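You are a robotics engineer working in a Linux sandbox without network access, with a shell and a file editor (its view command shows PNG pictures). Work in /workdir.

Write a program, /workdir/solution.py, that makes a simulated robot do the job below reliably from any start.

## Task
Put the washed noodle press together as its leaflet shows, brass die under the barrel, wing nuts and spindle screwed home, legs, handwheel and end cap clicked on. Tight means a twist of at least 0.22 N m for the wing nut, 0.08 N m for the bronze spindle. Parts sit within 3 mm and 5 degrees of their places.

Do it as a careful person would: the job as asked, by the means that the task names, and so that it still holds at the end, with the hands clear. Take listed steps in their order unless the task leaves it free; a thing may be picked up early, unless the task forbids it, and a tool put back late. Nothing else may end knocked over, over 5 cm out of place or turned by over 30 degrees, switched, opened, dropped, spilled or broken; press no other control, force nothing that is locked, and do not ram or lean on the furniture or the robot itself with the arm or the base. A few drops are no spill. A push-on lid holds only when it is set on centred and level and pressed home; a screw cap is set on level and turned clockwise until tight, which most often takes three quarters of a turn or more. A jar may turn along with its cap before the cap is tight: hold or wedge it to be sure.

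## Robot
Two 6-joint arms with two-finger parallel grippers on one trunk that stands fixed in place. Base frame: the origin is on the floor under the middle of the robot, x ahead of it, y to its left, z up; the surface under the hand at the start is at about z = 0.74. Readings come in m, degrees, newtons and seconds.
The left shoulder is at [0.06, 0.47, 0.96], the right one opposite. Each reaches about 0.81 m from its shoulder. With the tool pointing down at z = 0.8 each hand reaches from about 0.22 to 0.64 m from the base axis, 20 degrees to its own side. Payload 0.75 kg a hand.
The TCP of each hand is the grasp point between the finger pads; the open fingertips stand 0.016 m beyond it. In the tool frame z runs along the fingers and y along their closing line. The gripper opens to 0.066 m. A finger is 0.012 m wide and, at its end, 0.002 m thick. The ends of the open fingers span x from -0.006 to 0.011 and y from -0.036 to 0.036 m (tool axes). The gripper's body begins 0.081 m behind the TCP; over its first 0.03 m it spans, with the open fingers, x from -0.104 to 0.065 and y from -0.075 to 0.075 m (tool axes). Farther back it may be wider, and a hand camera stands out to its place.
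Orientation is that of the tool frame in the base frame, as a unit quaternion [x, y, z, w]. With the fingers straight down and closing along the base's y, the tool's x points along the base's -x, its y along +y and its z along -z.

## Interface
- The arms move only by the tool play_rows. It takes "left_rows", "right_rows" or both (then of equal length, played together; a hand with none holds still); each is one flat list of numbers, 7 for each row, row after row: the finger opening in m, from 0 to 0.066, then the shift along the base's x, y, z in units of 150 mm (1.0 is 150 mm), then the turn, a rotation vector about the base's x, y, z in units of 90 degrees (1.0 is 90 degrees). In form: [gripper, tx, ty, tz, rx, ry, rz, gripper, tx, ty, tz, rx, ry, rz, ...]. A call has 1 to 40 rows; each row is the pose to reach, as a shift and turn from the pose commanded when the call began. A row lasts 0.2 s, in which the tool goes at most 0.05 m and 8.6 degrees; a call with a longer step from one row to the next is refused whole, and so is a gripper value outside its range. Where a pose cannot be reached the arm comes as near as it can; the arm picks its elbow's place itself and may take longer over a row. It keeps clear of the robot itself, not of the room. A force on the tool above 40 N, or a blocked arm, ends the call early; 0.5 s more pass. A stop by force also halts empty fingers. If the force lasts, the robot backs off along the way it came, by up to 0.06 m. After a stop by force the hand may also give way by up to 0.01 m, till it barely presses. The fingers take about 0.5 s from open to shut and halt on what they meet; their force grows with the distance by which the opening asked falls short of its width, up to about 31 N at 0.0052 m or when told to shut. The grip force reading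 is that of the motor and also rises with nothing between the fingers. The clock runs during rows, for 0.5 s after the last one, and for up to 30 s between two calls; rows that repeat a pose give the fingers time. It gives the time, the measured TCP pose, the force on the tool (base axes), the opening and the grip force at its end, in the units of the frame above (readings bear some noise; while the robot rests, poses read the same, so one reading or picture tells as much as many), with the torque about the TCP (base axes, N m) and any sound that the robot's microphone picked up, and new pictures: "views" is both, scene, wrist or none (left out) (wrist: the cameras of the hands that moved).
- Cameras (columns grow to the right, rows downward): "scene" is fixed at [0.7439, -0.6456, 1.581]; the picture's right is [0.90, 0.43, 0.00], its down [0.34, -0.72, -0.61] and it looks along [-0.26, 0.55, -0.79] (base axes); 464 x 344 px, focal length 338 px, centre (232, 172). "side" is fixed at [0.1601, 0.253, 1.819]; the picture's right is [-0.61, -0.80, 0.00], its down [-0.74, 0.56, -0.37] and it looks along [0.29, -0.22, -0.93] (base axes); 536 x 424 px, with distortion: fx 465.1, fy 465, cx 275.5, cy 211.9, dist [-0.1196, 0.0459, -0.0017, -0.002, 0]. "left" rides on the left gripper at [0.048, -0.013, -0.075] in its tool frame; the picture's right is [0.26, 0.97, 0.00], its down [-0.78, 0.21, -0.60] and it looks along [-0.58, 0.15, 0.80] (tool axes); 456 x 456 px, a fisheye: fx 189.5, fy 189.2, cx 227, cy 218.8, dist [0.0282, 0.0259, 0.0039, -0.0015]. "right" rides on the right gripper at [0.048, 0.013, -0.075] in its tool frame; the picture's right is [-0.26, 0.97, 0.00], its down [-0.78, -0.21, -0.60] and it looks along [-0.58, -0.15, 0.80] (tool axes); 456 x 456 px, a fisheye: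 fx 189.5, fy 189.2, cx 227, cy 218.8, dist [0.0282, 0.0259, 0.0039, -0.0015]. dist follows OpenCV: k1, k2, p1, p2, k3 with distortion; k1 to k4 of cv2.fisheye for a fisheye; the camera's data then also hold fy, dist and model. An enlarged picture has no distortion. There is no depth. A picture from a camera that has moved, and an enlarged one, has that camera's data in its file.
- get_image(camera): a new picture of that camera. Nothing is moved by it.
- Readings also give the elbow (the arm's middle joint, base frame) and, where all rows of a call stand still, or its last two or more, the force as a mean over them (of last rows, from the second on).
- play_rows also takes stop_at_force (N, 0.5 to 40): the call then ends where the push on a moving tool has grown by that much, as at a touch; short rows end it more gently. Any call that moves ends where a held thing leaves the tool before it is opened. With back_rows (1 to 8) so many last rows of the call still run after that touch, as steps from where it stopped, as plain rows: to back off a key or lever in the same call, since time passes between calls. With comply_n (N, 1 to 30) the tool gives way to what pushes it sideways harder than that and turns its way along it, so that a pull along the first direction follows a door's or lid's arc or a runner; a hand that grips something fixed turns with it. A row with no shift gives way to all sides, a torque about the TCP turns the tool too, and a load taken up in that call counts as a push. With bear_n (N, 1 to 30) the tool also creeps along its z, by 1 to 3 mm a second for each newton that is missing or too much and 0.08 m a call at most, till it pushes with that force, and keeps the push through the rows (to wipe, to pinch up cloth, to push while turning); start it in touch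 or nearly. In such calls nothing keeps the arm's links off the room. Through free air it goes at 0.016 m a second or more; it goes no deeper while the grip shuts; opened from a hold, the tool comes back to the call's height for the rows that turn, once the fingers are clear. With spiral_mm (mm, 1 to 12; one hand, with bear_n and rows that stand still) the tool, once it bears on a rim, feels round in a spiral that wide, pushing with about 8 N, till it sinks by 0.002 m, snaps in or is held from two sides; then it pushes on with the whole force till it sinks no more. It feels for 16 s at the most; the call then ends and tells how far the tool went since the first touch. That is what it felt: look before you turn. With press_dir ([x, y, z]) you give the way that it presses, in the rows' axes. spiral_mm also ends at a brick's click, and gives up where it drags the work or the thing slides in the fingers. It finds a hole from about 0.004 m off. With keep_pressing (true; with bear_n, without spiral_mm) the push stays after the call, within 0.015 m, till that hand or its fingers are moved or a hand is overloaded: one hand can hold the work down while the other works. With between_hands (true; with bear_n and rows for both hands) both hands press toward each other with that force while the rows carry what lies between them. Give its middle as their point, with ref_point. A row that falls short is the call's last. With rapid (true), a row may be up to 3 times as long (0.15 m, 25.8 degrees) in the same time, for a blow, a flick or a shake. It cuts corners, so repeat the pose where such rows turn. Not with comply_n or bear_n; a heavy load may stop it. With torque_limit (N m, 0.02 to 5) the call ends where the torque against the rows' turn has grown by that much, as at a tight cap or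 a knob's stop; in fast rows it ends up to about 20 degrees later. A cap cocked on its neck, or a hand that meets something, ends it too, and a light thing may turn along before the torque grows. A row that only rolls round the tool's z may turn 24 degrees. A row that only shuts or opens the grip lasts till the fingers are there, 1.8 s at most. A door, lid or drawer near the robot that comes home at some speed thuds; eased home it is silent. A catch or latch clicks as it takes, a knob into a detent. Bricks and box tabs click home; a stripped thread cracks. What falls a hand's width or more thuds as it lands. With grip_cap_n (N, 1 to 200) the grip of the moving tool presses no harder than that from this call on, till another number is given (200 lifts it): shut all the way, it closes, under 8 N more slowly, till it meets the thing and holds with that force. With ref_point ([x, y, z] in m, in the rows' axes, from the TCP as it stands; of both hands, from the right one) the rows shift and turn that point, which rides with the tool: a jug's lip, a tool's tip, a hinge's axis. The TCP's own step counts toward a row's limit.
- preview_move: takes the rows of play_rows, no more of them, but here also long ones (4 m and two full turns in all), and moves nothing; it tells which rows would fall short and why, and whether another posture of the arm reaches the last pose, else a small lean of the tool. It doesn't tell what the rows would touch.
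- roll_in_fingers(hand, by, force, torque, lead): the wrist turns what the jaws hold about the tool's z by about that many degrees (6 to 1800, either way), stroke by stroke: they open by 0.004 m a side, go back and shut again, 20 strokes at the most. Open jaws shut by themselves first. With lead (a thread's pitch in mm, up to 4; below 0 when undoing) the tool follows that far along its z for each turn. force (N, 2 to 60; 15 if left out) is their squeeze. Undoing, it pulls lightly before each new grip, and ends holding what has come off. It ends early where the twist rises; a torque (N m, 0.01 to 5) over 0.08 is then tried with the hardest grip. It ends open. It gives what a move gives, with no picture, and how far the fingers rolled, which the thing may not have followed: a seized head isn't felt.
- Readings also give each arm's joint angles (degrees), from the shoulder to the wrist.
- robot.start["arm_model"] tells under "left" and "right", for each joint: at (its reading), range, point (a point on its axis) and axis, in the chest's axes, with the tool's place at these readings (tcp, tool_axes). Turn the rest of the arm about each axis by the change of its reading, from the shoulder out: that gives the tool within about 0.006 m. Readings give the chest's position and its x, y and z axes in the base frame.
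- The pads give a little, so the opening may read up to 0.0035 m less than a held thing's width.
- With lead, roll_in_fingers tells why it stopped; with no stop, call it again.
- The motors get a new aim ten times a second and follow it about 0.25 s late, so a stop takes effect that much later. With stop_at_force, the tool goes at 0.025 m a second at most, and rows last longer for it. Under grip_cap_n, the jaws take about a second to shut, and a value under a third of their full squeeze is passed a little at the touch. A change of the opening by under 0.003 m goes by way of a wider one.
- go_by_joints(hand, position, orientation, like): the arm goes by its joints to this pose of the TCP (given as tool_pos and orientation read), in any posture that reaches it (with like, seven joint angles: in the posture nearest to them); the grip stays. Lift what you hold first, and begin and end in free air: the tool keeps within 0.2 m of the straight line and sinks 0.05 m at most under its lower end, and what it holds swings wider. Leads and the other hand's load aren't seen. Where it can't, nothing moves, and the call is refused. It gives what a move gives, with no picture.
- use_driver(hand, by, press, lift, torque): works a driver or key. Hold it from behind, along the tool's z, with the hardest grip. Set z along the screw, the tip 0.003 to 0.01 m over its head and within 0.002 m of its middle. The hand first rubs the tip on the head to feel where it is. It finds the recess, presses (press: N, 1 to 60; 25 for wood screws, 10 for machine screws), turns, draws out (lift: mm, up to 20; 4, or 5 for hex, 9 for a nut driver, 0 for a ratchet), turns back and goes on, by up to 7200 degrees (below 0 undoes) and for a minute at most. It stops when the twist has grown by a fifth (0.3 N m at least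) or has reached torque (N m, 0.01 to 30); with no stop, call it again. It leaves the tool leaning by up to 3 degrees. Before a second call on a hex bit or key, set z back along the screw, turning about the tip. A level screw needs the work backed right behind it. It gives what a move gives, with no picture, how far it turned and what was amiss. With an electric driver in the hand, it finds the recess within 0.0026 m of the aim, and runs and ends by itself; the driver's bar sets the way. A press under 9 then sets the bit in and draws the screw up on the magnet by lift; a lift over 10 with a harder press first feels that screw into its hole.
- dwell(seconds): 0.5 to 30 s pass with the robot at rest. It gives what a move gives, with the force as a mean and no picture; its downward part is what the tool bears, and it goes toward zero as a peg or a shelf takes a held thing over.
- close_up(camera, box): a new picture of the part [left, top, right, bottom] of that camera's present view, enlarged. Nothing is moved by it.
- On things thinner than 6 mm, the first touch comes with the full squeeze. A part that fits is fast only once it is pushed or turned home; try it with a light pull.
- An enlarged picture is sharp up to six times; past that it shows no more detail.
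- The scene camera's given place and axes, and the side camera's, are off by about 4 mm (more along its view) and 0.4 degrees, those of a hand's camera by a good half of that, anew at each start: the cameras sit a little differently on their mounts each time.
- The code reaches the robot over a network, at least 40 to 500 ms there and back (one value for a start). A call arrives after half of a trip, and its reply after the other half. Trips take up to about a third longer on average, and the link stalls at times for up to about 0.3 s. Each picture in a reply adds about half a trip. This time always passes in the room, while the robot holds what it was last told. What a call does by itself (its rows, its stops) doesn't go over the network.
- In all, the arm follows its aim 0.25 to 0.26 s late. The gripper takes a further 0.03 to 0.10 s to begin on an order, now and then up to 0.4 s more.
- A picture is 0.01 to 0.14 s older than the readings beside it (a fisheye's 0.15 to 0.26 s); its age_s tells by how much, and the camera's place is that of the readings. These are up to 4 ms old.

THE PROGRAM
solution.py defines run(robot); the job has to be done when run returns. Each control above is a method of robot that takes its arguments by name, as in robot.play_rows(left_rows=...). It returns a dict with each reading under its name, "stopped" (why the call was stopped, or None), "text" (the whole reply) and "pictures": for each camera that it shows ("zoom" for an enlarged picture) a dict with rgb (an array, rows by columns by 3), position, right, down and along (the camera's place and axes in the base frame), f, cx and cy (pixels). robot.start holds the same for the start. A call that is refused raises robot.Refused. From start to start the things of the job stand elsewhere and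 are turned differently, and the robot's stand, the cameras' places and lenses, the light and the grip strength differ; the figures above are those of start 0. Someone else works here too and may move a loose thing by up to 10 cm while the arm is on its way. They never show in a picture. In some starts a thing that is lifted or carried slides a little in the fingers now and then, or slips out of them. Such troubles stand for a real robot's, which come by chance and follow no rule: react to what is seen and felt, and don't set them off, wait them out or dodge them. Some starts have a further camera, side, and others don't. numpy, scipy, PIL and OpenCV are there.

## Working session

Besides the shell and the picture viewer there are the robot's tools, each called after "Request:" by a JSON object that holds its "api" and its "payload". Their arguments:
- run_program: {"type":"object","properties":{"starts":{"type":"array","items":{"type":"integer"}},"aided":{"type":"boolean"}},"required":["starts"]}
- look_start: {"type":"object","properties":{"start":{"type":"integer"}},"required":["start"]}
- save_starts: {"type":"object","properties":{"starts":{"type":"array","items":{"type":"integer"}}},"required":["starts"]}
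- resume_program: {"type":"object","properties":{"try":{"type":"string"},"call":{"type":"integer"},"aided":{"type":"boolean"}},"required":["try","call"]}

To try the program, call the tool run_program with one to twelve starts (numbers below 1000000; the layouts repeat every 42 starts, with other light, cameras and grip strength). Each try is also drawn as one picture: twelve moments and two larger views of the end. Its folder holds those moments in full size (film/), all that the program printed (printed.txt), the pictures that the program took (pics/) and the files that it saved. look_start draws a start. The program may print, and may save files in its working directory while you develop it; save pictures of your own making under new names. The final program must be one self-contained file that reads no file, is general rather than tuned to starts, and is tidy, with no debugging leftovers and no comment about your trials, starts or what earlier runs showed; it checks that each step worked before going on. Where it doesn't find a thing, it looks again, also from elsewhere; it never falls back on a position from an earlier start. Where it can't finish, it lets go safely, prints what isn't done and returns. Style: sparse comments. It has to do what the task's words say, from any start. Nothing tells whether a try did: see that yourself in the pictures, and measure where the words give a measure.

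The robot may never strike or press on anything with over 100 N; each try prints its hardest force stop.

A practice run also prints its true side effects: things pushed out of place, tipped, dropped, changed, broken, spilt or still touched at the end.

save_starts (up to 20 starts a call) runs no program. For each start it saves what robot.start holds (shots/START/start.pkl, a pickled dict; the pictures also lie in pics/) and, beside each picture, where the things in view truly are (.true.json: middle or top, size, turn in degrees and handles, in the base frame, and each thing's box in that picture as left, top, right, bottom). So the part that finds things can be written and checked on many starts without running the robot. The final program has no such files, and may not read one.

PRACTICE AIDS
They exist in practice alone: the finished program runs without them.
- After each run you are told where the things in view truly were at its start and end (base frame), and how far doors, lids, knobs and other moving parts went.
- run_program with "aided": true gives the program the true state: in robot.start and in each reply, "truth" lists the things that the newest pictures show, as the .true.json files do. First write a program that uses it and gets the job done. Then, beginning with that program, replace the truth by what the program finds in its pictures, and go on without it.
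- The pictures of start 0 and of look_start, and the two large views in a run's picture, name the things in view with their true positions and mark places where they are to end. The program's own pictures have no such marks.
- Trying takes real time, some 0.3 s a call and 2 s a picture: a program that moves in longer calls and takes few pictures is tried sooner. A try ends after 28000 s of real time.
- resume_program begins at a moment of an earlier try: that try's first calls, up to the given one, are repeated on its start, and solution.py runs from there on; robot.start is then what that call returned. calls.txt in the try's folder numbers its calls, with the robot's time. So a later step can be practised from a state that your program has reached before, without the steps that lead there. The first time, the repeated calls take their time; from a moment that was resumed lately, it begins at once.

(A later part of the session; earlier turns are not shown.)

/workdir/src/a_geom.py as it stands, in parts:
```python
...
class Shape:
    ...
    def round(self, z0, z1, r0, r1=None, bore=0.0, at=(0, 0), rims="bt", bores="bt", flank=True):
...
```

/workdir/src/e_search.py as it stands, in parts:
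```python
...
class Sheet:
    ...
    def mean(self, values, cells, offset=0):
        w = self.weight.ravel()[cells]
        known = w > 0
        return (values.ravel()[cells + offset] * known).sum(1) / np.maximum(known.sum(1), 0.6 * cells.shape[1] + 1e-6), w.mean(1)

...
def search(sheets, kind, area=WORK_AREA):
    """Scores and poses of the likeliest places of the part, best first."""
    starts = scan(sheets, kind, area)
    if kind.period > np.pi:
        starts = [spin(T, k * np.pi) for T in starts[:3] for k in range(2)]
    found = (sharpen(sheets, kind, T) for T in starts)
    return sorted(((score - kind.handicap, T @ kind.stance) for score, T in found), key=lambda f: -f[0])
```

Request:
{"api": "run_program", "payload": {"starts": [83,74,82,81,51,56,52,53,57,48,44,62]}}

```text
start 83: the program ran to its end; ended at 2142 s after 1156 calls; force stops 0; side effects: none; picture: runs/044_start83/film.png
truly, at the start (base frame, m): green press base middle [0.492, -0.041, 0.756], turned -6.0 degrees; white catch dish middle [0.344, 0.258, 0.754], turned 96.0 degrees; press table middle [0.561, 0.246, 0.807], turned -9.0 degrees; brass die middle [0.269, -0.031, 0.749], turned -9.0 degrees; black die middle [0.326, -0.126, 0.749], turned 29.0 degrees; white die middle [0.355, -0.307, 0.749], turned -23.0 degrees; orange seal middle [0.374, 0.163, 0.752], turned -90.0 degrees; steel barrel middle [0.283, 0.155, 0.775], turned -101.0 degrees; cream piston middle [0.51, -0.209, 0.778], turned -148.0 degrees; blue barrel lid middle [0.509, -0.315, 0.748], turned -93.0 degrees; green yoke middle [0.598, -0.248, 0.747], turned -89.0 degrees; steel leg middle [0.429, 0.291, 0.775], turned 176.0 degrees; steel leg middle [0.48, 0.102, 0.775], turned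 -81.0 degrees; steel leg middle [0.454, 0.143, 0.775], turned -171.0 degrees; steel leg middle [0.416, 0.089, 0.775], turned -26.0 degrees; wing nut middle [0.291, -0.22, 0.749], turned 104.0 degrees
truly, at the end (base frame, m): green press base middle [0.492, -0.041, 0.756], turned -6.0 degrees; white catch dish middle [0.496, -0.012, 0.77], turned 172.0 degrees; press table middle [0.495, -0.011, 0.883], turned -7.0 degrees; brass die middle [0.496, -0.011, 0.833], turned -44.0 degrees; black die middle [0.447, -0.091, 0.765], turned -7.0 degrees; white die middle [0.526, -0.099, 0.765], turned -89.0 degrees; orange seal middle [0.496, -0.011, 0.826], turned -47.0 degrees; steel barrel middle [0.496, -0.011, 0.864], turned -157.0 degrees; cream piston middle [0.497, -0.01, 0.88], turned -178.0 degrees; blue barrel lid middle [0.497, -0.01, 0.901], turned 180.0 degrees; green yoke middle [0.496, -0.011, 0.931], turned 173.0 degrees; steel leg middle [0.412, -0.038, 0.792], turned -159.0 degrees; steel leg middle [0.571, -0.056, 0.792], turned -68.0 degrees; steel leg middle [0.419, 0.033, 0.792], turned 173.0 degrees; steel leg middle [0.579, 0.016, 0.792], turned -92.0 degrees; wing nut middle [0.553, -0.018, 0.947], turned -154.0 degrees
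ok calls 1156 t 2141 real 3295 cpu 175

start 74: the program ran to its end; ended at 2307 s after 1388 calls; force stops 1, the hardest at 40 N; side effects: none; picture: runs/044_start74/film.png
truly, at the start (base frame, m): green press base middle [0.453, -0.038, 0.756], turned 18.0 degrees; white catch dish middle [0.296, 0.277, 0.754], turned -89.0 degrees; press table middle [0.499, 0.216, 0.807], turned -89.0 degrees; brass die middle [0.234, -0.018, 0.749], turned -91.0 degrees; black die middle [0.474, -0.211, 0.749], turned -97.0 degrees; white die middle [0.287, -0.154, 0.749], turned -172.0 degrees; orange seal middle [0.266, 0.061, 0.752], turned -93.0 degrees; steel barrel middle [0.322, 0.139, 0.775], turned -89.0 degrees; cream piston middle [0.41, -0.22, 0.778], turned -90.0 degrees; blue barrel lid middle [0.462, -0.302, 0.748], turned -92.0 degrees; green yoke middle [0.545, -0.27, 0.747], turned -89.0 degrees; steel leg middle [0.398, 0.301, 0.775], turned -40.0 degrees; steel leg middle [0.366, 0.238, 0.775], turned -96.0 degrees; steel leg middle [0.421, 0.164, 0.775], turned -93.0 degrees; steel leg middle [0.392, 0.105, 0.775], turned -75.0 degrees; wing nut middle [0.271, -0.358, 0.749], turned 119.0 degrees
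truly, at the end (base frame, m): green press base middle [0.453, -0.038, 0.756], turned 18.0 degrees; white catch dish middle [0.445, -0.01, 0.77], turned -2.0 degrees; press table middle [0.444, -0.01, 0.883], turned -162.0 degrees; brass die middle [0.444, -0.01, 0.833], turned -14.0 degrees; black die middle [0.432, -0.103, 0.765], turned -68.0 degrees; white die middle [0.509, -0.077, 0.765], turned 125.0 degrees; orange seal middle [0.443, -0.01, 0.826], turned 135.0 degrees; steel barrel middle [0.443, -0.009, 0.864], turned -120.0 degrees; cream piston middle [0.443, -0.009, 0.88], turned -166.0 degrees; blue barrel lid middle [0.443, -0.009, 0.901], turned -136.0 degrees; green yoke middle [0.444, -0.01, 0.931], turned -163.0 degrees; steel leg middle [0.379, -0.069, 0.792], turned 18.0 degrees; steel leg middle [0.357, -0.001, 0.792], turned -88.0 degrees; steel leg middle [0.509, 0.049, 0.792], turned -65.0 degrees; steel leg middle [0.531, -0.019, 0.792], turned -87.0 degrees; wing nut middle [0.499, 0.008, 0.947], turned -14.0 degrees
seal: the right arm has no clear way
seal: the right arm has no clear way
wing nut: the fingers do not find it on its thread
wing nut: the fingers do not find it on its thread
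wing nut: the fingers do not find it on its thread
wing nut: the fingers do not find it on its thread
ok calls 1388 t 2307 real 3500 cpu 209

start 82: the program ran to its end; ended at 2467 s after 1322 calls; force stops 0; side effects: none; picture: runs/044_start82/film.png
truly, at the start (base frame, m): green press base middle [0.541, -0.008, 0.756], turned -89.0 degrees; white catch dish middle [0.318, 0.316, 0.754], turned -79.0 degrees; press table middle [0.657, 0.3, 0.807], turned -3.0 degrees; brass die middle [0.362, -0.029, 0.749], turned -72.0 degrees; black die middle [0.364, -0.097, 0.749], turned 176.0 degrees; white die middle [0.401, -0.21, 0.749], turned 131.0 degrees; orange seal middle [0.394, 0.132, 0.752], turned -57.0 degrees; steel barrel middle [0.511, 0.211, 0.775], turned -10.0 degrees; cream piston middle [0.478, -0.212, 0.778], turned -91.0 degrees; blue barrel lid middle [0.605, -0.17, 0.748], turned 9.0 degrees; green yoke middle [0.673, -0.279, 0.747], turned 173.0 degrees; steel leg middle [0.524, 0.353, 0.775], turned -66.0 degrees; steel leg middle [0.464, 0.3, 0.775], turned -127.0 degrees; steel leg middle [0.369, 0.216, 0.775], turned -82.0 degrees; steel leg middle [0.544, 0.126, 0.775], turned -92.0 degrees; wing nut middle [0.313, -0.247, 0.749], turned -78.0 degrees
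truly, at the end (base frame, m): green press base middle [0.541, -0.008, 0.756], turned -89.0 degrees; white catch dish middle [0.572, -0.007, 0.77], turned 131.0 degrees; press table middle [0.571, -0.008, 0.883], turned -90.0 degrees; brass die middle [0.571, -0.007, 0.833], turned 175.0 degrees; black die middle [0.486, 0.031, 0.765], turned -141.0 degrees; white die middle [0.488, -0.048, 0.765], turned 12.0 degrees; orange seal middle [0.572, -0.008, 0.826], turned -137.0 degrees; steel barrel middle [0.571, -0.007, 0.864], turned 10.0 degrees; cream piston middle [0.572, -0.006, 0.88], turned 169.0 degrees; blue barrel lid middle [0.572, -0.007, 0.901], turned 9.0 degrees; green yoke middle [0.572, -0.008, 0.931], turned -90.0 degrees; steel leg middle [0.534, 0.072, 0.792], turned -46.0 degrees; steel leg middle [0.609, -0.087, 0.792], turned 154.0 degrees; steel leg middle [0.537, -0.088, 0.792], turned -121.0 degrees; steel leg middle [0.606, 0.073, 0.792], turned -141.0 degrees; wing nut middle [0.571, 0.05, 0.947], turned 2.0 degrees
ok calls 1322 t 2466 real 3713 cpu 290

start 81: the program ran to its end; ended at 2089 s after 1217 calls; force stops 0; side effects: none; picture: runs/044_start81/film.png
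truly, at the start (base frame, m): green press base middle [0.51, -0.011, 0.756], turned -91.0 degrees; white catch dish middle [0.346, 0.31, 0.754], turned -101.0 degrees; press table middle [0.549, 0.273, 0.807], turned -101.0 degrees; brass die middle [0.353, 0.038, 0.749], turned 114.0 degrees; black die middle [0.351, -0.068, 0.749], turned -127.0 degrees; white die middle [0.315, -0.261, 0.749], turned -112.0 degrees; orange seal middle [0.325, 0.112, 0.752], turned -90.0 degrees; steel barrel middle [0.324, 0.195, 0.775], turned -68.0 degrees; cream piston middle [0.419, -0.191, 0.778], turned 108.0 degrees; blue barrel lid middle [0.532, -0.216, 0.748], turned -92.0 degrees; green yoke middle [0.623, -0.215, 0.747], turned -81.0 degrees; steel leg middle [0.45, 0.357, 0.775], turned 132.0 degrees; steel leg middle [0.441, 0.274, 0.775], turned -75.0 degrees; steel leg middle [0.393, 0.2, 0.775], turned -117.0 degrees; steel leg middle [0.441, 0.2, 0.775], turned -117.0 degrees; wing nut middle [0.298, -0.19, 0.749], turned -16.0 degrees
truly, at the end (base frame, m): green press base middle [0.51, -0.011, 0.756], turned -90.0 degrees; white catch dish middle [0.541, -0.011, 0.77], turned 90.0 degrees; press table middle [0.54, -0.011, 0.883], turned -91.0 degrees; brass die middle [0.541, -0.011, 0.833], turned 103.0 degrees; black die middle [0.456, 0.03, 0.765], turned -67.0 degrees; white die middle [0.455, -0.049, 0.765], turned -62.0 degrees; orange seal middle [0.541, -0.011, 0.826], turned 168.0 degrees; steel barrel middle [0.541, -0.011, 0.864], turned 162.0 degrees; cream piston middle [0.541, -0.01, 0.88], turned -175.0 degrees; blue barrel lid middle [0.541, -0.011, 0.901], turned -115.0 degrees; green yoke middle [0.54, -0.012, 0.931], turned -91.0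 degrees; steel leg middle [0.504, -0.091, 0.792], turned -8.0 degrees; steel leg middle [0.577, 0.069, 0.792], turned 174.0 degrees; steel leg middle [0.576, -0.091, 0.792], turned 173.0 degrees; steel leg middle [0.505, 0.069, 0.792], turned -157.0 degrees; wing nut middle [0.541, 0.047, 0.947], turned 159.0 degrees
ok calls 1217 t 2089 real 3192 cpu 189

start 51: the program ran to its end; ended at 2667 s after 1446 calls; force stops 0; side effects: none; picture: runs/044_start51/film.png
truly, at the start (base frame, m): green press base middle [0.558, -0.051, 0.756], turned -179.0 degrees; white catch dish middle [0.457, 0.254, 0.754], turned -93.0 degrees; press table middle [0.621, 0.196, 0.807], turned -110.0 degrees; brass die middle [0.351, -0.013, 0.749], turned -60.0 degrees; black die middle [0.355, -0.09, 0.749], turned -165.0 degrees; white die middle [0.376, -0.247, 0.749], turned -51.0 degrees; orange seal middle [0.375, 0.062, 0.752], turned -90.0 degrees; steel barrel middle [0.379, 0.143, 0.775], turned -82.0 degrees; cream piston middle [0.485, -0.316, 0.778], turned 169.0 degrees; blue barrel lid middle [0.583, -0.232, 0.748], turned -106.0 degrees; green yoke middle [0.67, -0.247, 0.747], turned -92.0 degrees; steel leg middle [0.376, 0.311, 0.775], turned -115.0 degrees; steel leg middle [0.444, 0.159, 0.775], turned -79.0 degrees; steel leg middle [0.473, 0.07, 0.775], turned -123.0 degrees; steel leg middle [0.501, 0.123, 0.775], turned 66.0 degrees; wing nut middle [0.394, -0.315, 0.749], turned -137.0 degrees
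truly, at the end (base frame, m): green press base middle [0.558, -0.051, 0.756], turned -180.0 degrees; white catch dish middle [0.559, -0.08, 0.77], turned -35.0 degrees; press table middle [0.558, -0.081, 0.883], turned 0.0 degrees; brass die middle [0.559, -0.081, 0.833], turned -22.0 degrees; black die middle [0.599, 0.004, 0.765], turned 176.0 degrees; white die middle [0.519, 0.003, 0.765], turned 20.0 degrees; orange seal middle [0.558, -0.081, 0.826], turned -110.0 degrees; steel barrel middle [0.558, -0.081, 0.864], turned -126.0 degrees; cream piston middle [0.559, -0.08, 0.88], turned -52.0 degrees; blue barrel lid middle [0.559, -0.08, 0.901], turned -81.0 degrees; green yoke middle [0.559, -0.081, 0.931], turned -179.0 degrees; steel leg middle [0.479, -0.118, 0.792], turned -94.0 degrees; steel leg middle [0.478, -0.046, 0.792], turned 15.0 degrees; steel leg middle [0.638, -0.044, 0.792], turned -112.0 degrees; steel leg middle [0.639, -0.116, 0.792], turned 86.0 degrees; wing nut middle [0.616, -0.081, 0.947], turned -6.0 degrees
table: no hand can take it to its place
table: no hand can take it to its place
ok calls 1446 t 2667 real 4087 cpu 471

start 56: the program ran to its end; ended at 2496 s after 1446 calls; force stops 1, the hardest at 40 N; side effects: none; picture: runs/044_start56/film.png
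truly, at the start (base frame, m): green press base middle [0.584, -0.016, 0.756], turned -97.0 degrees; white catch dish middle [0.406, 0.306, 0.754], turned 40.0 degrees; press table middle [0.619, 0.23, 0.807], turned -111.0 degrees; brass die middle [0.361, 0.032, 0.749], turned -97.0 degrees; black die middle [0.365, -0.062, 0.749], turned -54.0 degrees; white die middle [0.373, -0.147, 0.749], turned 159.0 degrees; orange seal middle [0.38, 0.114, 0.752], turned -90.0 degrees; steel barrel middle [0.377, 0.194, 0.775], turned -79.0 degrees; cream piston middle [0.464, -0.191, 0.778], turned -175.0 degrees; blue barrel lid middle [0.563, -0.189, 0.748], turned -129.0 degrees; green yoke middle [0.646, -0.232, 0.747], turned -92.0 degrees; steel leg middle [0.502, 0.318, 0.775], turned -38.0 degrees; steel leg middle [0.506, 0.266, 0.775], turned -71.0 degrees; steel leg middle [0.499, 0.197, 0.775], turned 56.0 degrees; steel leg middle [0.441, 0.113, 0.775], turned 122.0 degrees; wing nut middle [0.508, -0.418, 0.749], turned 134.0 degrees
truly, at the end (base frame, m): green press base middle [0.584, -0.015, 0.756], turned -97.0 degrees; white catch dish middle [0.614, -0.019, 0.77], turned -107.0 degrees; press table middle [0.613, -0.019, 0.883], turned -97.0 degrees; brass die middle [0.614, -0.019, 0.833], turned 26.0 degrees; black die middle [0.534, 0.03, 0.765], turned 20.0 degrees; white die middle [0.525, -0.048, 0.765], turned 32.0 degrees; orange seal middle [0.614, -0.019, 0.826], turned 172.0 degrees; steel barrel middle [0.614, -0.019, 0.864], turned -85.0 degrees; cream piston middle [0.615, -0.02, 0.88], turned 81.0 degrees; blue barrel lid middle [0.615, -0.019, 0.901], turned -45.0 degrees; green yoke middle [0.614, -0.019, 0.931], turned -97.0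 degrees; steel leg middle [0.568, -0.094, 0.792], turned -83.0 degrees; steel leg middle [0.587, 0.065, 0.792], turned -158.0 degrees; steel leg middle [0.64, -0.102, 0.792], turned 9.0 degrees; steel leg middle [0.658, 0.056, 0.792], turned 74.0 degrees; wing nut middle [0.62, 0.038, 0.947], turned -59.0 degrees
barrel: it is too heavy to be lifted so far out
ok calls 1446 t 2496 real 3852 cpu 291

start 52: the program ran to its end; ended at 2320 s after 1248 calls; force stops 0; side effects: none; picture: runs/044_start52/film.png
truly, at the start (base frame, m): green press base middle [0.521, -0.001, 0.756], turned -91.0 degrees; white catch dish middle [0.328, 0.308, 0.754], turned -85.0 degrees; press table middle [0.733, 0.29, 0.807], turned -4.0 degrees; brass die middle [0.413, -0.147, 0.749], turned 86.0 degrees; black die middle [0.539, 0.187, 0.749], turned -134.0 degrees; white die middle [0.426, -0.217, 0.749], turned -98.0 degrees; orange seal middle [0.306, -0.007, 0.752], turned -60.0 degrees; steel barrel middle [0.349, 0.194, 0.775], turned -92.0 degrees; cream piston middle [0.317, -0.232, 0.778], turned 117.0 degrees; blue barrel lid middle [0.324, -0.142, 0.748], turned -57.0 degrees; green yoke middle [0.519, -0.201, 0.747], turned -111.0 degrees; steel leg middle [0.541, 0.281, 0.775], turned -85.0 degrees; steel leg middle [0.5, 0.296, 0.775], turned -102.0 degrees; steel leg middle [0.442, 0.247, 0.775], turned 79.0 degrees; steel leg middle [0.384, 0.118, 0.775], turned -111.0 degrees; wing nut middle [0.618, -0.163, 0.749], turned 173.0 degrees
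truly, at the end (base frame, m): green press base middle [0.521, -0.001, 0.756], turned -91.0 degrees; white catch dish middle [0.551, -0.001, 0.77], turned 90.0 degrees; press table middle [0.551, -0.001, 0.883], turned 89.0 degrees; brass die middle [0.552, 0.0, 0.833], turned 116.0 degrees; black die middle [0.467, 0.039, 0.765], turned -24.0 degrees; white die middle [0.466, -0.04, 0.765], turned -29.0 degrees; orange seal middle [0.552, 0.0, 0.826], turned 70.0 degrees; steel barrel middle [0.551, 0.0, 0.864], turned -14.0 degrees; cream piston middle [0.551, 0.0, 0.88], turned -154.0 degrees; blue barrel lid middle [0.551, 0.0, 0.901], turned 70.0 degrees; green yoke middle [0.552, -0.001, 0.931], turned -91.0 degrees; steel leg middle [0.516, 0.079, 0.792], turned -105.0 degrees; steel leg middle [0.514, -0.081, 0.792], turned 128.0 degrees; steel leg middle [0.588, 0.078, 0.792], turned 157.0 degrees; steel leg middle [0.586, -0.082, 0.792], turned -152.0 degrees; wing nut middle [0.55, -0.059, 0.947], turned 170.0 degrees
ok calls 1248 t 2320 real 3546 cpu 170

start 53: the program ran to its end; ended at 2296 s after 1266 calls; force stops 0; side effects: none; picture: runs/044_start53/film.png
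truly, at the start (base frame, m): green press base middle [0.536, 0.001, 0.756], turned 86.0 degrees; white catch dish middle [0.316, 0.325, 0.754], turned 107.0 degrees; press table middle [0.548, 0.273, 0.807], turned -86.0 degrees; brass die middle [0.311, 0.042, 0.749], turned -88.0 degrees; black die middle [0.311, -0.035, 0.749], turned -171.0 degrees; white die middle [0.308, -0.142, 0.749], turned 13.0 degrees; orange seal middle [0.383, 0.118, 0.752], turned -77.0 degrees; steel barrel middle [0.346, 0.211, 0.775], turned 175.0 degrees; cream piston middle [0.312, -0.27, 0.778], turned 139.0 degrees; blue barrel lid middle [0.472, -0.177, 0.748], turned 161.0 degrees; green yoke middle [0.581, -0.225, 0.747], turned -93.0 degrees; steel leg middle [0.398, 0.33, 0.775], turned 172.0 degrees; steel leg middle [0.44, 0.184, 0.775], turned 152.0 degrees; steel leg middle [0.448, 0.284, 0.775], turned -84.0 degrees; steel leg middle [0.409, 0.009, 0.775], turned -23.0 degrees; wing nut middle [0.497, -0.339, 0.749], turned 106.0 degrees
truly, at the end (base frame, m): green press base middle [0.536, 0.001, 0.756], turned 86.0 degrees; white catch dish middle [0.506, 0.002, 0.77], turned -44.0 degrees; press table middle [0.506, 0.003, 0.883], turned -95.0 degrees; brass die middle [0.506, 0.003, 0.833], turned 46.0 degrees; black die middle [0.587, -0.044, 0.765], turned 95.0 degrees; white die middle [0.594, 0.036, 0.765], turned 50.0 degrees; orange seal middle [0.506, 0.003, 0.826], turned -122.0 degrees; steel barrel middle [0.506, 0.003, 0.864], turned -108.0 degrees; cream piston middle [0.505, 0.003, 0.88], turned -128.0 degrees; blue barrel lid middle [0.506, 0.003, 0.901], turned 127.0 degrees; green yoke middle [0.506, 0.004, 0.931], turned -95.0 degrees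; steel leg middle [0.464, -0.074, 0.792], turned -112.0 degrees; steel leg middle [0.536, -0.079, 0.792], turned 38.0 degrees; steel leg middle [0.476, 0.086, 0.792], turned -78.0 degrees; steel leg middle [0.548, 0.08, 0.792], turned -7.0 degrees; wing nut middle [0.511, 0.061, 0.947], turned 169.0 degrees
The press will bar the way to the ring of the black die, so that die goes in first.
The press will bar the way to the ring of the white die, so that die goes in first.
wing nut: the fingers do not find it on its thread
ok calls 1266 t 2296 real 3522 cpu 203

start 57: the program ran to its end; ended at 2247 s after 1231 calls; force stops 0; side effects: none; picture: runs/044_start57/film.png
truly, at the start (base frame, m): green press base middle [0.469, 0.113, 0.756], turned -94.0 degrees; white catch dish middle [0.347, 0.425, 0.754], turned -103.0 degrees; press table middle [0.57, 0.36, 0.807], turned -91.0 degrees; brass die middle [0.292, 0.081, 0.749], turned -92.0 degrees; black die middle [0.327, -0.153, 0.749], turned -159.0 degrees; white die middle [0.303, -0.058, 0.749], turned 63.0 degrees; orange seal middle [0.319, 0.159, 0.752], turned -90.0 degrees; steel barrel middle [0.343, 0.296, 0.775], turned -106.0 degrees; cream piston middle [0.443, -0.154, 0.778], turned -88.0 degrees; blue barrel lid middle [0.502, -0.069, 0.748], turned 13.0 degrees; green yoke middle [0.611, -0.131, 0.747], turned -87.0 degrees; steel leg middle [0.443, 0.438, 0.775], turned -57.0 degrees; steel leg middle [0.479, 0.313, 0.775], turned -88.0 degrees; steel leg middle [0.457, 0.374, 0.775], turned 135.0 degrees; steel leg middle [0.438, 0.324, 0.775], turned 37.0 degrees; wing nut middle [0.312, -0.286, 0.749], turned -117.0 degrees
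truly, at the end (base frame, m): green press base middle [0.469, 0.113, 0.756], turned -94.0 degrees; white catch dish middle [0.5, 0.11, 0.77], turned 151.0 degrees; press table middle [0.499, 0.111, 0.883], turned -94.0 degrees; brass die middle [0.499, 0.111, 0.833], turned -85.0 degrees; black die middle [0.417, 0.158, 0.765], turned -59.0 degrees; white die middle [0.412, 0.077, 0.765], turned -171.0 degrees; orange seal middle [0.499, 0.111, 0.826], turned -87.0 degrees; steel barrel middle [0.499, 0.111, 0.864], turned -82.0 degrees; cream piston middle [0.5, 0.112, 0.88], turned -28.0 degrees; blue barrel lid middle [0.499, 0.112, 0.901], turned -1.0 degrees; green yoke middle [0.498, 0.111, 0.931], turned -94.0 degrees; steel leg middle [0.469, 0.193, 0.792], turned -86.0 degrees; steel leg middle [0.458, 0.034, 0.792], turned -102.0 degrees; steel leg middle [0.529, 0.029, 0.792], turned -169.0 degrees; steel leg middle [0.541, 0.188, 0.792], turned 23.0 degrees; wing nut middle [0.503, 0.168, 0.947], turned -56.0 degrees
wing nut: it is not where it was
ok calls 1231 t 2247 real 3366 cpu 311

start 48: the program ran to its end; ended at 2795 s after 1294 calls; force stops 0; side effects: none; picture: runs/044_start48/film.png
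truly, at the start (base frame, m): green press base middle [0.529, -0.041, 0.756], turned 11.0 degrees; white catch dish middle [0.335, 0.263, 0.754], turned -50.0 degrees; press table middle [0.594, 0.198, 0.807], turned -92.0 degrees; brass die middle [0.35, -0.065, 0.749], turned -165.0 degrees; black die middle [0.329, -0.306, 0.749], turned 77.0 degrees; white die middle [0.316, -0.205, 0.749], turned 178.0 degrees; orange seal middle [0.316, 0.017, 0.752], turned -99.0 degrees; steel barrel middle [0.33, 0.146, 0.775], turned -81.0 degrees; cream piston middle [0.411, -0.218, 0.778], turned -85.0 degrees; blue barrel lid middle [0.52, -0.238, 0.748], turned -101.0 degrees; green yoke middle [0.627, -0.238, 0.747], turned -82.0 degrees; steel leg middle [0.471, 0.293, 0.775], turned 157.0 degrees; steel leg middle [0.457, 0.221, 0.775], turned -89.0 degrees; steel leg middle [0.408, 0.1, 0.775], turned -54.0 degrees; steel leg middle [0.5, 0.12, 0.775], turned 31.0 degrees; wing nut middle [0.719, -0.357, 0.749], turned -90.0 degrees
truly, at the end (base frame, m): green press base middle [0.529, -0.041, 0.756], turned 11.0 degrees; white catch dish middle [0.524, -0.012, 0.77], turned 62.0 degrees; press table middle [0.523, -0.012, 0.883], turned -169.0 degrees; brass die middle [0.524, -0.012, 0.833], turned 135.0 degrees; black die middle [0.502, -0.102, 0.765], turned -112.0 degrees; white die middle [0.58, -0.087, 0.765], turned 99.0 degrees; orange seal middle [0.523, -0.012, 0.826], turned -110.0 degrees; steel barrel middle [0.524, -0.011, 0.864], turned -111.0 degrees; cream piston middle [0.524, -0.011, 0.88], turned -69.0 degrees; blue barrel lid middle [0.524, -0.011, 0.901], turned -40.0 degrees; green yoke middle [0.524, -0.011, 0.931], turned -169.0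 degrees; steel leg middle [0.452, -0.062, 0.792], turned 29.0 degrees; steel leg middle [0.438, 0.008, 0.792], turned -78.0 degrees; steel leg middle [0.609, -0.031, 0.792], turned -94.0 degrees; steel leg middle [0.595, 0.039, 0.792], turned -9.0 degrees; wing nut middle [0.466, -0.023, 0.947], turned -97.0 degrees
piston: it is not where it was
ok calls 1294 t 2795 real 4130 cpu 209

start 44: the program ran to its end; ended at 2310 s after 1319 calls; force stops 0; side effects: none; picture: runs/044_start44/film.png
truly, at the start (base frame, m): green press base middle [0.524, 0.028, 0.756], turned -94.0 degrees; white catch dish middle [0.36, 0.377, 0.754], turned 104.0 degrees; press table middle [0.53, 0.288, 0.807], turned -95.0 degrees; brass die middle [0.303, -0.131, 0.749], turned -155.0 degrees; black die middle [0.343, 0.016, 0.749], turned 101.0 degrees; white die middle [0.326, -0.065, 0.749], turned -1.0 degrees; orange seal middle [0.328, 0.122, 0.752], turned -115.0 degrees; steel barrel middle [0.319, 0.252, 0.775], turned -97.0 degrees; cream piston middle [0.409, -0.165, 0.778], turned 88.0 degrees; blue barrel lid middle [0.518, -0.179, 0.748], turned 174.0 degrees; green yoke middle [0.603, -0.216, 0.747], turned -93.0 degrees; steel leg middle [0.441, 0.375, 0.775], turned 1.0 degrees; steel leg middle [0.44, 0.322, 0.775], turned -90.0 degrees; steel leg middle [0.427, 0.167, 0.775], turned -89.0 degrees; steel leg middle [0.406, 0.219, 0.775], turned 60.0 degrees; wing nut middle [0.669, -0.157, 0.749], turned -91.0 degrees
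truly, at the end (base frame, m): green press base middle [0.524, 0.028, 0.756], turned -94.0 degrees; white catch dish middle [0.554, 0.026, 0.77], turned -40.0 degrees; press table middle [0.554, 0.025, 0.883], turned 86.0 degrees; brass die middle [0.555, 0.026, 0.833], turned -58.0 degrees; black die middle [0.472, 0.071, 0.765], turned -144.0 degrees; white die middle [0.467, -0.009, 0.765], turned 55.0 degrees; orange seal middle [0.554, 0.026, 0.826], turned 30.0 degrees; steel barrel middle [0.554, 0.026, 0.864], turned -21.0 degrees; cream piston middle [0.554, 0.026, 0.88], turned 135.0 degrees; blue barrel lid middle [0.554, 0.026, 0.901], turned -92.0 degrees; green yoke middle [0.554, 0.026, 0.931], turned -94.0 degrees; steel leg middle [0.595, 0.103, 0.792], turned 77.0 degrees; steel leg middle [0.523, 0.108, 0.792], turned -63.0 degrees; steel leg middle [0.584, -0.056, 0.792], turned -144.0 degrees; steel leg middle [0.513, -0.051, 0.792], turned -64.0 degrees; wing nut middle [0.558, 0.083, 0.947], turned -65.0 degrees
wing nut: the fingers do not find it on its thread
ok calls 1319 t 2310 real 3506 cpu 255

start 62: the program ran to its end; ended at 3354 s after 1697 calls; force stops 0; side effects: none; picture: runs/044_start62/film.png
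truly, at the start (base frame, m): green press base middle [0.533, -0.023, 0.756], turned 7.0 degrees; white catch dish middle [0.316, 0.302, 0.754], turned -93.0 degrees; press table middle [0.566, 0.21, 0.807], turned 71.0 degrees; brass die middle [0.288, 0.029, 0.749], turned -87.0 degrees; black die middle [0.36, -0.031, 0.749], turned -120.0 degrees; white die middle [0.315, -0.314, 0.749], turned -134.0 degrees; orange seal middle [0.351, 0.11, 0.752], turned -94.0 degrees; steel barrel middle [0.365, 0.199, 0.775], turned -11.0 degrees; cream piston middle [0.331, -0.123, 0.778], turned -150.0 degrees; blue barrel lid middle [0.433, -0.178, 0.748], turned -178.0 degrees; green yoke middle [0.613, -0.216, 0.747], turned -90.0 degrees; steel leg middle [0.432, 0.361, 0.775], turned -136.0 degrees; steel leg middle [0.447, 0.297, 0.775], turned -113.0 degrees; steel leg middle [0.45, 0.252, 0.775], turned -57.0 degrees; steel leg middle [0.423, 0.119, 0.775], turned -141.0 degrees; wing nut middle [0.341, -0.407, 0.749], turned -79.0 degrees
truly, at the end (base frame, m): green press base middle [0.533, -0.022, 0.756], turned 7.0 degrees; white catch dish middle [0.53, 0.006, 0.771], turned 10.0 degrees; press table middle [0.53, 0.007, 0.883], turned 7.0 degrees; brass die middle [0.53, 0.008, 0.833], turned -23.0 degrees; black die middle [0.501, -0.081, 0.765], turned -23.0 degrees; white die middle [0.581, -0.071, 0.765], turned 13.0 degrees; orange seal middle [0.53, 0.008, 0.826], turned 152.0 degrees; steel barrel middle [0.53, 0.008, 0.864], turned 114.0 degrees; cream piston middle [0.53, 0.009, 0.88], turned -112.0 degrees; blue barrel lid middle [0.53, 0.008, 0.901], turned -114.0 degrees; green yoke middle [0.531, 0.008, 0.931], turned -173.0 degrees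; steel leg middle [0.446, 0.033, 0.792], turned -129.0 degrees; steel leg middle [0.455, -0.038, 0.792], turned -66.0 degrees; steel leg middle [0.604, 0.053, 0.792], turned -161.0 degrees; steel leg middle [0.613, -0.018, 0.792], turned -144.0 degrees; wing nut middle [0.588, 0.014, 0.947], turned -11.0 degrees
table: it has slipped out of the fingers
handwheel: it has slipped out of the fingers
ok calls 1697 t 3354 real 5083 cpu 276
```

```bash
cd /workdir; for s in 74 53 44; do echo == $s; grep -B7 -A1 "do not find" runs/044_start$s/log.txt | grep -v "searched\|locate" | cut -c1-130; done; grep -H -B3 -A2 "stopped" runs/044_start{74,56}/log.txt | grep -v "left the tool" | grep -B3 -A2 "stopped" | cut -c15-170; grep -c "left the tool" runs/044_start*/log.txt | tr '\n' ' '
```

```text
== 74
892 1503s TROUBLE Unseen('the fingers do not find it on its thread') stroke<turn_nut<screw_home<complete
893 1510s SWING right 0.00 150.00
--
1001 1675s TROUBLE Unseen('the fingers do not find it on its thread') stroke<turn_nut<screw_home<complete
1002 1683s SWING right 0.00 150.00
--
1045 1735s TROUBLE Unseen('the fingers do not find it on its thread') stroke<turn_nut<screw_home<complete
1046 1742s SWING right 0.00 150.00
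--
1097 1810s TROUBLE Unseen('the fingers do not find it on its thread') stroke<turn_nut<screw_home<complete
1098 1817s SWING right 0.00 150.00
== 53
776 1360s TROUBLE Unseen('the fingers do not find it on its thread') stroke<turn_nut<screw_home<complete
777 1366s SWING left 42.50 126.30
== 44
989 1730s TROUBLE Unseen('the fingers do not find it on its thread') stroke<turn_nut<screw_home<complete
990 1737s SWING left 52.50 116.10
74/log.txt-1065 1776s stroke 36.76 w 15.90 15.70 [0.9 0.6 -2.7]
74/log.txt-1069 1782s watch 0.63 153 [-0.6 -1.4 -0.1] 42.76
74/log.txt-1069 1782s gain 26.51 0.07 True
74/log.txt:1071 1787s   >> stopped in row 10 (right hand): the force on the tool passed its limit at 40 N (the readings are from after the stop); the comman
74/log.txt-1081 1801s locate 0.74 1500 [0.2 0.8 0.1 -0.1 -0.0 0.0]
74/log.txt-1081 1801s searched wing nut 0.36 [515.8 -97.1 759.0] 38.00 

56/log.txt-414 754s at grasp [-1.9 -0.2 -1.9 -0.1 -0.1 0.0]
56/log.txt-415 755s at grasp [0.3 0.8 0.8 0.0 -0.1 0.0]
56/log.txt-416 757s width 58.00 33.40
56/log.txt:417 759s   >> stopped in row 6 (right hand): the force on the tool passed its limit at 40 N (the readings are from after the stop); the commanded
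56/log.txt-418 760s load 2.40 -0.86 1.07
56/log.txt-421 764s TROUBLE Setback('it is too heavy to be lifted so far out') take<advance<complete
runs/044_start44/log.txt:0 runs/044_start48/log.txt:0 runs/044_start51/log.txt:0 runs/044_start52/log.txt:0 runs/044_start53/log.txt:1 runs/044_start56/log.txt:0 runs/044_start57/log.txt:0 runs/044_start62/log.txt:2 runs/044_start74/log.txt:0 runs/044_start81/log.txt:0 runs/044_start82/log.txt:0 runs/044_start83/log.txt:0 
```

```bash
cd /workdir && ls runs/044_start74/film runs/044_start74 | tr '\n' ' '; for s in 74 53 44; do echo == $s; grep -E "stroke|>>|do not find|gain|cocked|STEP 1[234]" runs/044_start$s/log.txt | grep -B4 "do not find" | cut -c1-130; done
```

```text
runs/044_start74: calls.txt dbg film film.png log.txt pics printed.txt solution.py state_0.pkl state_1.pkl state_10.pkl state_11.pkl state_12.pkl state_13.pkl state_14.pkl state_15.pkl state_16.pkl state_17.pkl state_18.pkl state_19.pkl state_2.pkl state_3.pkl state_4.pkl state_5.pkl state_6.pkl state_7.pkl state_8.pkl state_9.pkl  runs/044_start74/film: 00_0s.png 01_63s.png 02_129s.png 03_204s.png 04_333s.png 05_527s.png 06_809s.png 07_1000s.png 08_1233s.png 09_1519s.png 10_1876s.png 11_2307s.png == 74
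859 1462s gain 89.75 4.03 False
862 1471s stroke 97.65 w 16.40 15.80 [0.2 -0.7 -5.6]
866 1479s gain 89.54 4.28 False
867 1483s stroke 0.25 w 3.00 3.00 [-1.4 0.3 11.4]
892 1503s TROUBLE Unseen('the fingers do not find it on its thread') stroke<turn_nut<screw_home<complete
--
967 1637s gain 64.74 1.61 True
970 1643s stroke 58.51 w 15.70 15.70 [0.4 0.1 3.8]
974 1648s gain 47.85 1.74 True
976 1653s stroke 63.29 w 37.00 3.90 [3.4 4.0 5.7]
1001 1675s TROUBLE Unseen('the fingers do not find it on its thread') stroke<turn_nut<screw_home<complete
1020 1715s stroke -0.06 w 0.00 0.00 [2.3 -0.9 8.1]
1045 1735s TROUBLE Unseen('the fingers do not find it on its thread') stroke<turn_nut<screw_home<complete
1065 1776s stroke 36.76 w 15.90 15.70 [0.9 0.6 -2.7]
1069 1782s gain 26.51 0.07 True
1071 1787s   >> stopped in row 10 (right hand): the force on the tool passed its limit at 40 N (the readings are from after the st
1097 1810s TROUBLE Unseen('the fingers do not find it on its thread') stroke<turn_nut<screw_home<complete
== 53
744 1319s gain 54.80 6.12 True
746 1324s stroke 63.01 w 16.20 17.60 [0.6 -1.6 0.2]
750 1329s gain 4.64 6.13 True
753 1335s   >> stopped in row 10 (left hand): the held thing left the tool; the commanded pose is now the measured one
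776 1360s TROUBLE Unseen('the fingers do not find it on its thread') stroke<turn_nut<screw_home<complete
== 44
952 1690s gain 48.36 6.06 True
954 1695s stroke 64.43 w 37.00 20.80 [0.4 4.1 -0.7]
958 1700s gain 20.00 6.11 True
961 1706s stroke 62.37 w 36.70 4.20 [5.7 8.1 8.7]
989 1730s TROUBLE Unseen('the fingers do not find it on its thread') stroke<turn_nut<screw_home<complete
```

```bash
cd /workdir && sed -n '/STEP 13/,/STEP 15/p' runs/044_start74/log.txt | grep -E "stroke|>>|TROUBLE|watch|SWING|STEP" | cut -c1-110 | head -100; grep -h SWING runs/044*/log.txt | awk '{print $5}' | sort -n | uniq -c | tr '\n' ' '
```

```text
712 1174s === STEP 13 wing nut
745 1222s SWING right 0.00 150.00
749 1230s watch 0.73 149 [-0.6 -0.6 7.2] 57.93
753 1234s watch 0.67 152 [-0.7 -0.7 7.4] 57.98
757 1240s watch 0.68 158 [-0.5 -0.8 6.3] 57.40
761 1248s watch 0.78 150 [-1.0 -1.0 7.2] 58.30
764 1258s stroke 90.02 w 16.60 16.10 [1.4 -2.5 -3.2]
768 1265s watch 0.74 153 [-1.9 -2.1 6.6] -40.13
770 1272s stroke 103.93 w 16.70 16.20 [0.7 -1.0 4.7]
774 1278s watch 0.74 157 [-1.1 -2.2 6.6] 47.29
777 1287s stroke 78.09 w 16.90 16.60 [0.2 -1.1 6.6]
781 1294s watch 0.74 153 [-1.3 -0.9 6.1] -31.32
784 1302s stroke 31.86 w 37.10 37.10 [1.3 -0.9 6.7]
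788 1307s watch 0.63 168 [-0.6 -1.7 5.7] -62.31
790 1314s stroke 82.02 w 16.60 16.30 [1.1 0.6 5.5]
794 1319s watch 0.73 158 [-0.7 -0.9 5.7] 26.37
797 1326s stroke 89.75 w 37.20 37.20 [1.4 -1.2 -1.8]
802 1332s watch 0.64 171 [-0.9 -0.8 5.4] -68.26
804 1341s stroke 147.86 w 16.30 15.80 [0.1 -0.9 6.1]
808 1348s watch 0.75 153 [-0.4 0.6 5.0] -40.48
810 1355s stroke 107.83 w 16.70 15.70 [-0.5 -0.9 5.4]
814 1361s watch 0.75 152 [-0.9 -0.0 4.7] 43.16
816 1368s stroke 125.62 w 37.20 37.20 [-0.3 -0.4 3.9]
820 1375s watch 0.71 151 [-0.2 0.5 4.6] -83.58
822 1383s stroke 147.73 w 16.50 16.30 [-1.2 -1.2 5.3]
826 1390s watch 0.76 150 [-0.8 -0.2 3.7] -40.96
828 1397s stroke 105.72 w 16.90 16.20 [-0.6 -1.2 4.6]
832 1403s watch 0.75 156 [-0.9 -0.2 3.5] 45.22
835 1412s stroke 96.02 w 16.00 15.90 [1.2 -2.0 -4.9]
840 1419s watch 0.72 155 [-0.9 -0.9 3.3] -42.07
842 1427s stroke 105.77 w 16.70 16.10 [-0.4 -1.2 4.2]
846 1433s watch 0.69 154 [-0.3 -2.0 3.0] 46.02
849 1442s stroke 95.88 w 16.30 15.80 [0.1 -0.5 -3.6]
853 1449s watch 0.74 147 [-0.8 -0.7 2.4] -42.92
855 1456s stroke 103.69 w 16.70 15.80 [0.4 -0.3 3.5]
859 1462s watch 0.72 156 [0.2 -0.5 2.4] 47.34
862 1471s stroke 97.65 w 16.40 15.80 [0.2 -0.7 -5.6]
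866 1479s watch 0.74 155 [-0.4 -0.7 2.2] -42.20
867 1483s stroke 0.25 w 3.00 3.00 [-1.4 0.3 11.4]
892 1503s TROUBLE Unseen('the fingers do not find it on its thread') stroke<turn_nut<screw_home<complete
893 1510s SWING right 0.00 150.00
897 1520s watch 0.69 156 [-0.6 -0.6 1.5] -49.24
901 1525s watch 0.70 157 [-0.4 -0.5 1.4] -49.13
905 1531s watch 0.64 159 [-0.6 -0.7 1.3] -49.68
909 1538s watch 0.72 152 [-0.7 -1.0 2.1] -49.00
911 1546s stroke 98.01 w 17.00 16.20 [0.9 -0.7 -0.5]
915 1552s watch 0.73 155 [-1.1 -1.9 1.7] 52.20
918 1558s stroke 63.96 w 16.40 15.70 [1.3 -0.7 -2.5]
922 1564s watch 0.71 154 [-0.6 -1.7 1.0] -3.86
925 1572s stroke 63.58 w 36.60 36.60 [0.6 -1.1 -1.8]
929 1578s watch 0.63 162 [-1.6 -2.1 1.0] -69.23
931 1582s stroke 63.71 w 15.80 15.80 [0.4 0.1 5.1]
935 1587s watch 0.68 154 [-0.7 -0.8 0.8] 42.74
937 1592s stroke 63.84 w 36.60 36.60 [-0.3 -1.0 4.4]
941 1597s watch 0.67 151 [-1.0 -0.6 0.7] -21.64
943 1602s stroke 61.85 w 15.50 15.70 [-0.2 -1.0 3.8]
948 1607s watch 0.69 150 [-0.7 -0.9 0.7] -89.34
951 1613s stroke 57.81 w 16.40 15.70 [0.1 -0.1 -1.3]
955 1618s watch 0.69 155 [-0.8 -1.0 0.1] 40.64
957 1623s stroke 63.68 w 36.80 36.80 [0.2 0.3 7.4]
961 1628s watch 0.68 150 [-0.8 -1.0 0.0] -23.56
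963 1633s stroke 59.74 w 15.70 15.70 [0.2 0.5 4.1]
967 1637s watch 0.66 153 [-0.6 -1.0 -0.0] -88.30
970 1643s stroke 58.51 w 15.70 15.70 [0.4 0.1 3.8]
974 1648s watch 0.63 150 [-0.8 -0.9 -0.4] 43.85
976 1653s stroke 63.29 w 37.00 3.90 [3.4 4.0 5.7]
1001 1675s TROUBLE Unseen('the fingers do not find it on its thread') stroke<turn_nut<screw_home<complete
1002 1683s SWING right 0.00 150.00
1006 1692s watch 0.60 156 [-0.8 -0.8 0.3] 65.26
1010 1697s watch 0.62 151 [-0.5 -0.5 -0.1] 65.26
1014 1703s watch 0.67 149 [-0.5 -0.7 -0.8] 64.77
1018 1711s watch 0.68 151 [-0.8 -1.0 0.3] 65.51
1020 1715s stroke -0.06 w 0.00 0.00 [2.3 -0.9 8.1]
1045 1735s TROUBLE Unseen('the fingers do not find it on its thread') stroke<turn_nut<screw_home<complete
1046 1742s SWING right 0.00 150.00
1050 1752s watch 0.60 156 [-0.7 -0.6 0.3] 69.00
1054 1757s watch 0.64 146 [-0.4 -0.3 -0.3] 68.94
1058 1763s watch 0.63 155 [-0.6 -0.4 -0.1] 68.68
1062 1770s watch 0.68 152 [-0.9 -0.9 0.0] 69.27
1065 1776s stroke 36.76 w 15.90 15.70 [0.9 0.6 -2.7]
1069 1782s watch 0.63 153 [-0.6 -1.4 -0.1] 42.76
1071 1787s   >> stopped in row 10 (right hand): the force on the tool passed its limit at 40 N (the readings a
1097 1810s TROUBLE Unseen('the fingers do not find it on its thread') stroke<turn_nut<screw_home<complete
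1098 1817s SWING right 0.00 150.00
1102 1826s watch 0.61 149 [-0.5 -0.5 -0.3] 72.57
1106 1832s watch 0.66 152 [-0.5 -0.4 -0.1] 72.47
1110 1837s watch 0.66 156 [-0.6 -0.4 -0.1] 72.16
1114 1844s watch 0.69 151 [-0.7 -1.0 0.3] 72.69
1117 1850s stroke 38.94 w 16.60 15.90 [0.0 -0.5 -3.9]
1121 1856s watch 0.62 154 [-0.7 -0.9 0.1] 45.47
1124 1862s stroke 62.69 w 16.30 15.70 [-2.1 -0.3 2.6]
1128 1869s watch 0.64 153 [-0.9 0.3 -0.5] 38.15
1130 1874s stroke 64.51 w 36.60 16.60 [2.0 0.6 3.7]
1134 1880s watch 0.63 153 [-0.6 -0.6 -0.3] 40.96
1135 1883s === STEP 14 spindle
1173 1934s SWING right 47.50 131.40
1177 1940s watch 0.77 142 [-0.0 0.0 15.6] 48.02
1181 1944s watch 0.77 141 [-0.0 -0.1 15.7] 48.02
1185 1949s watch 0.78 139 [0.6 0.2 15.3] 48.02
1189 1955s watch 0.71 132 [0.5 0.1 15.3] 48.02
      6 0.00       1 22.50       1 30.00       1 37.50       3 42.50       5 47.50       8 50.00       6 52.50       7 55.00       2 57.50       2 60.00 
```

```bash
cd /workdir && cat > /tmp/st.py <<'E'
import glob,re,numpy as np,collections
D=collections.defaultdict(list)
for f in glob.glob('/workdir/runs/03[4-9]_*/log.txt')+glob.glob('/workdir/runs/044_*/log.txt'):
    if '039_start39' in f: continue
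    for l in open(f):
        if 'STEP' in l: name=l.split()[-1]
        if 'SWING' in l: tilt=float(l.split()[4]); span=float(l.split()[5])
        m=re.search(r'stroke (\S+) w (\S+) (\S+) \[(.*)\]',l)
        if m: D[(name,tilt,span,f[14:-8])].append([float(x) for x in m.group(4).split()])
for k in sorted(D):
    a=np.array(D[k])
    if k[1]<40 or a[:,2].std()>1.6: print(k,len(a),a.mean(0).round(1),a.std(0).round(1),np.abs(a).max(0))
print(np.median([np.array(a).std(0) for a in D.values()],0),len(D))
E
python3 /tmp/st.py
```

```text
('nut', 0.0, 150.0, '038_start24') 30 [-0.  -0.   0.1] [0.5 0.6 0.9] [1.6 1.3 2.1]
('nut', 0.0, 150.0, '038_start30') 30 [0.3 0.7 0.1] [0.7 1.2 1.5] [2.8 3.4 4.1]
('nut', 0.0, 150.0, '039_start27') 55 [ 0.8 -0.4 -0.9] [1.1 2.3 2. ] [3.6 4.4 4.1]
('nut', 0.0, 150.0, '044_start57') 28 [-0.1 -0.7 -0.4] [0.7 1.3 1.4] [1.9 5.1 3.6]
('nut', 0.0, 150.0, '044_start74') 33 [ 0.4 -0.5  2.6] [1.1 1.1 4.2] [ 3.4  4.  11.4]
('nut', 2.5, 150.0, '039_start38') 29 [-0.3 -0.2 -0.5] [0.4 1.4 1.1] [1.2 4.8 3. ]
('nut', 15.0, 150.0, '038_start31') 31 [-0.3  0.3 -0.3] [0.4 1.  1. ] [1.3 3.6 2.8]
('nut', 17.5, 150.0, '039_start31') 27 [-0.2  0.6 -1.6] [0.4 0.4 0.9] [1.2 1.3 3.4]
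('nut', 30.0, 136.5, '044_start51') 27 [-1.2  0.8 -1.2] [0.7 0.6 0.9] [2.4 2.4 2.9]
('nut', 35.0, 131.4, '039_start33') 24 [ 0.3 -0.5 -0.7] [0.9 0.7 1. ] [2.3 1.6 3.4]
('nut', 35.0, 141.6, '038_start24') 25 [-0.8 -0.6  1.2] [0.3 0.9 0.7] [1.5 2.7 3. ]
('nut', 37.5, 131.4, '044_start57') 26 [-0.5  0.  -1.5] [0.3 0.7 1.1] [1.2 1.4 3.6]
('nut', 55.0, 116.1, '044_start44') 29 [0.5 0.7 0.2] [1.1 1.7 1.8] [5.7 8.1 8.7]
('spindle', 2.5, 150.0, '038_start24') 12 [-0.5 -0.3 -1.5] [0.2 0.3 1.6] [0.8 0.8 4. ]
('spindle', 22.5, 146.7, '044_start57') 12 [ 0.6  1.1 -0.4] [0.4 0.7 1.4] [1.1 2.  2. ]
('spindle', 42.5, 141.6, '038_start30') 12 [ 0.4  1.  -1.3] [0.4 0.7 1.7] [1.1 2.  4.2]
[0.47897495 0.56660072 1.08541072] 78
```

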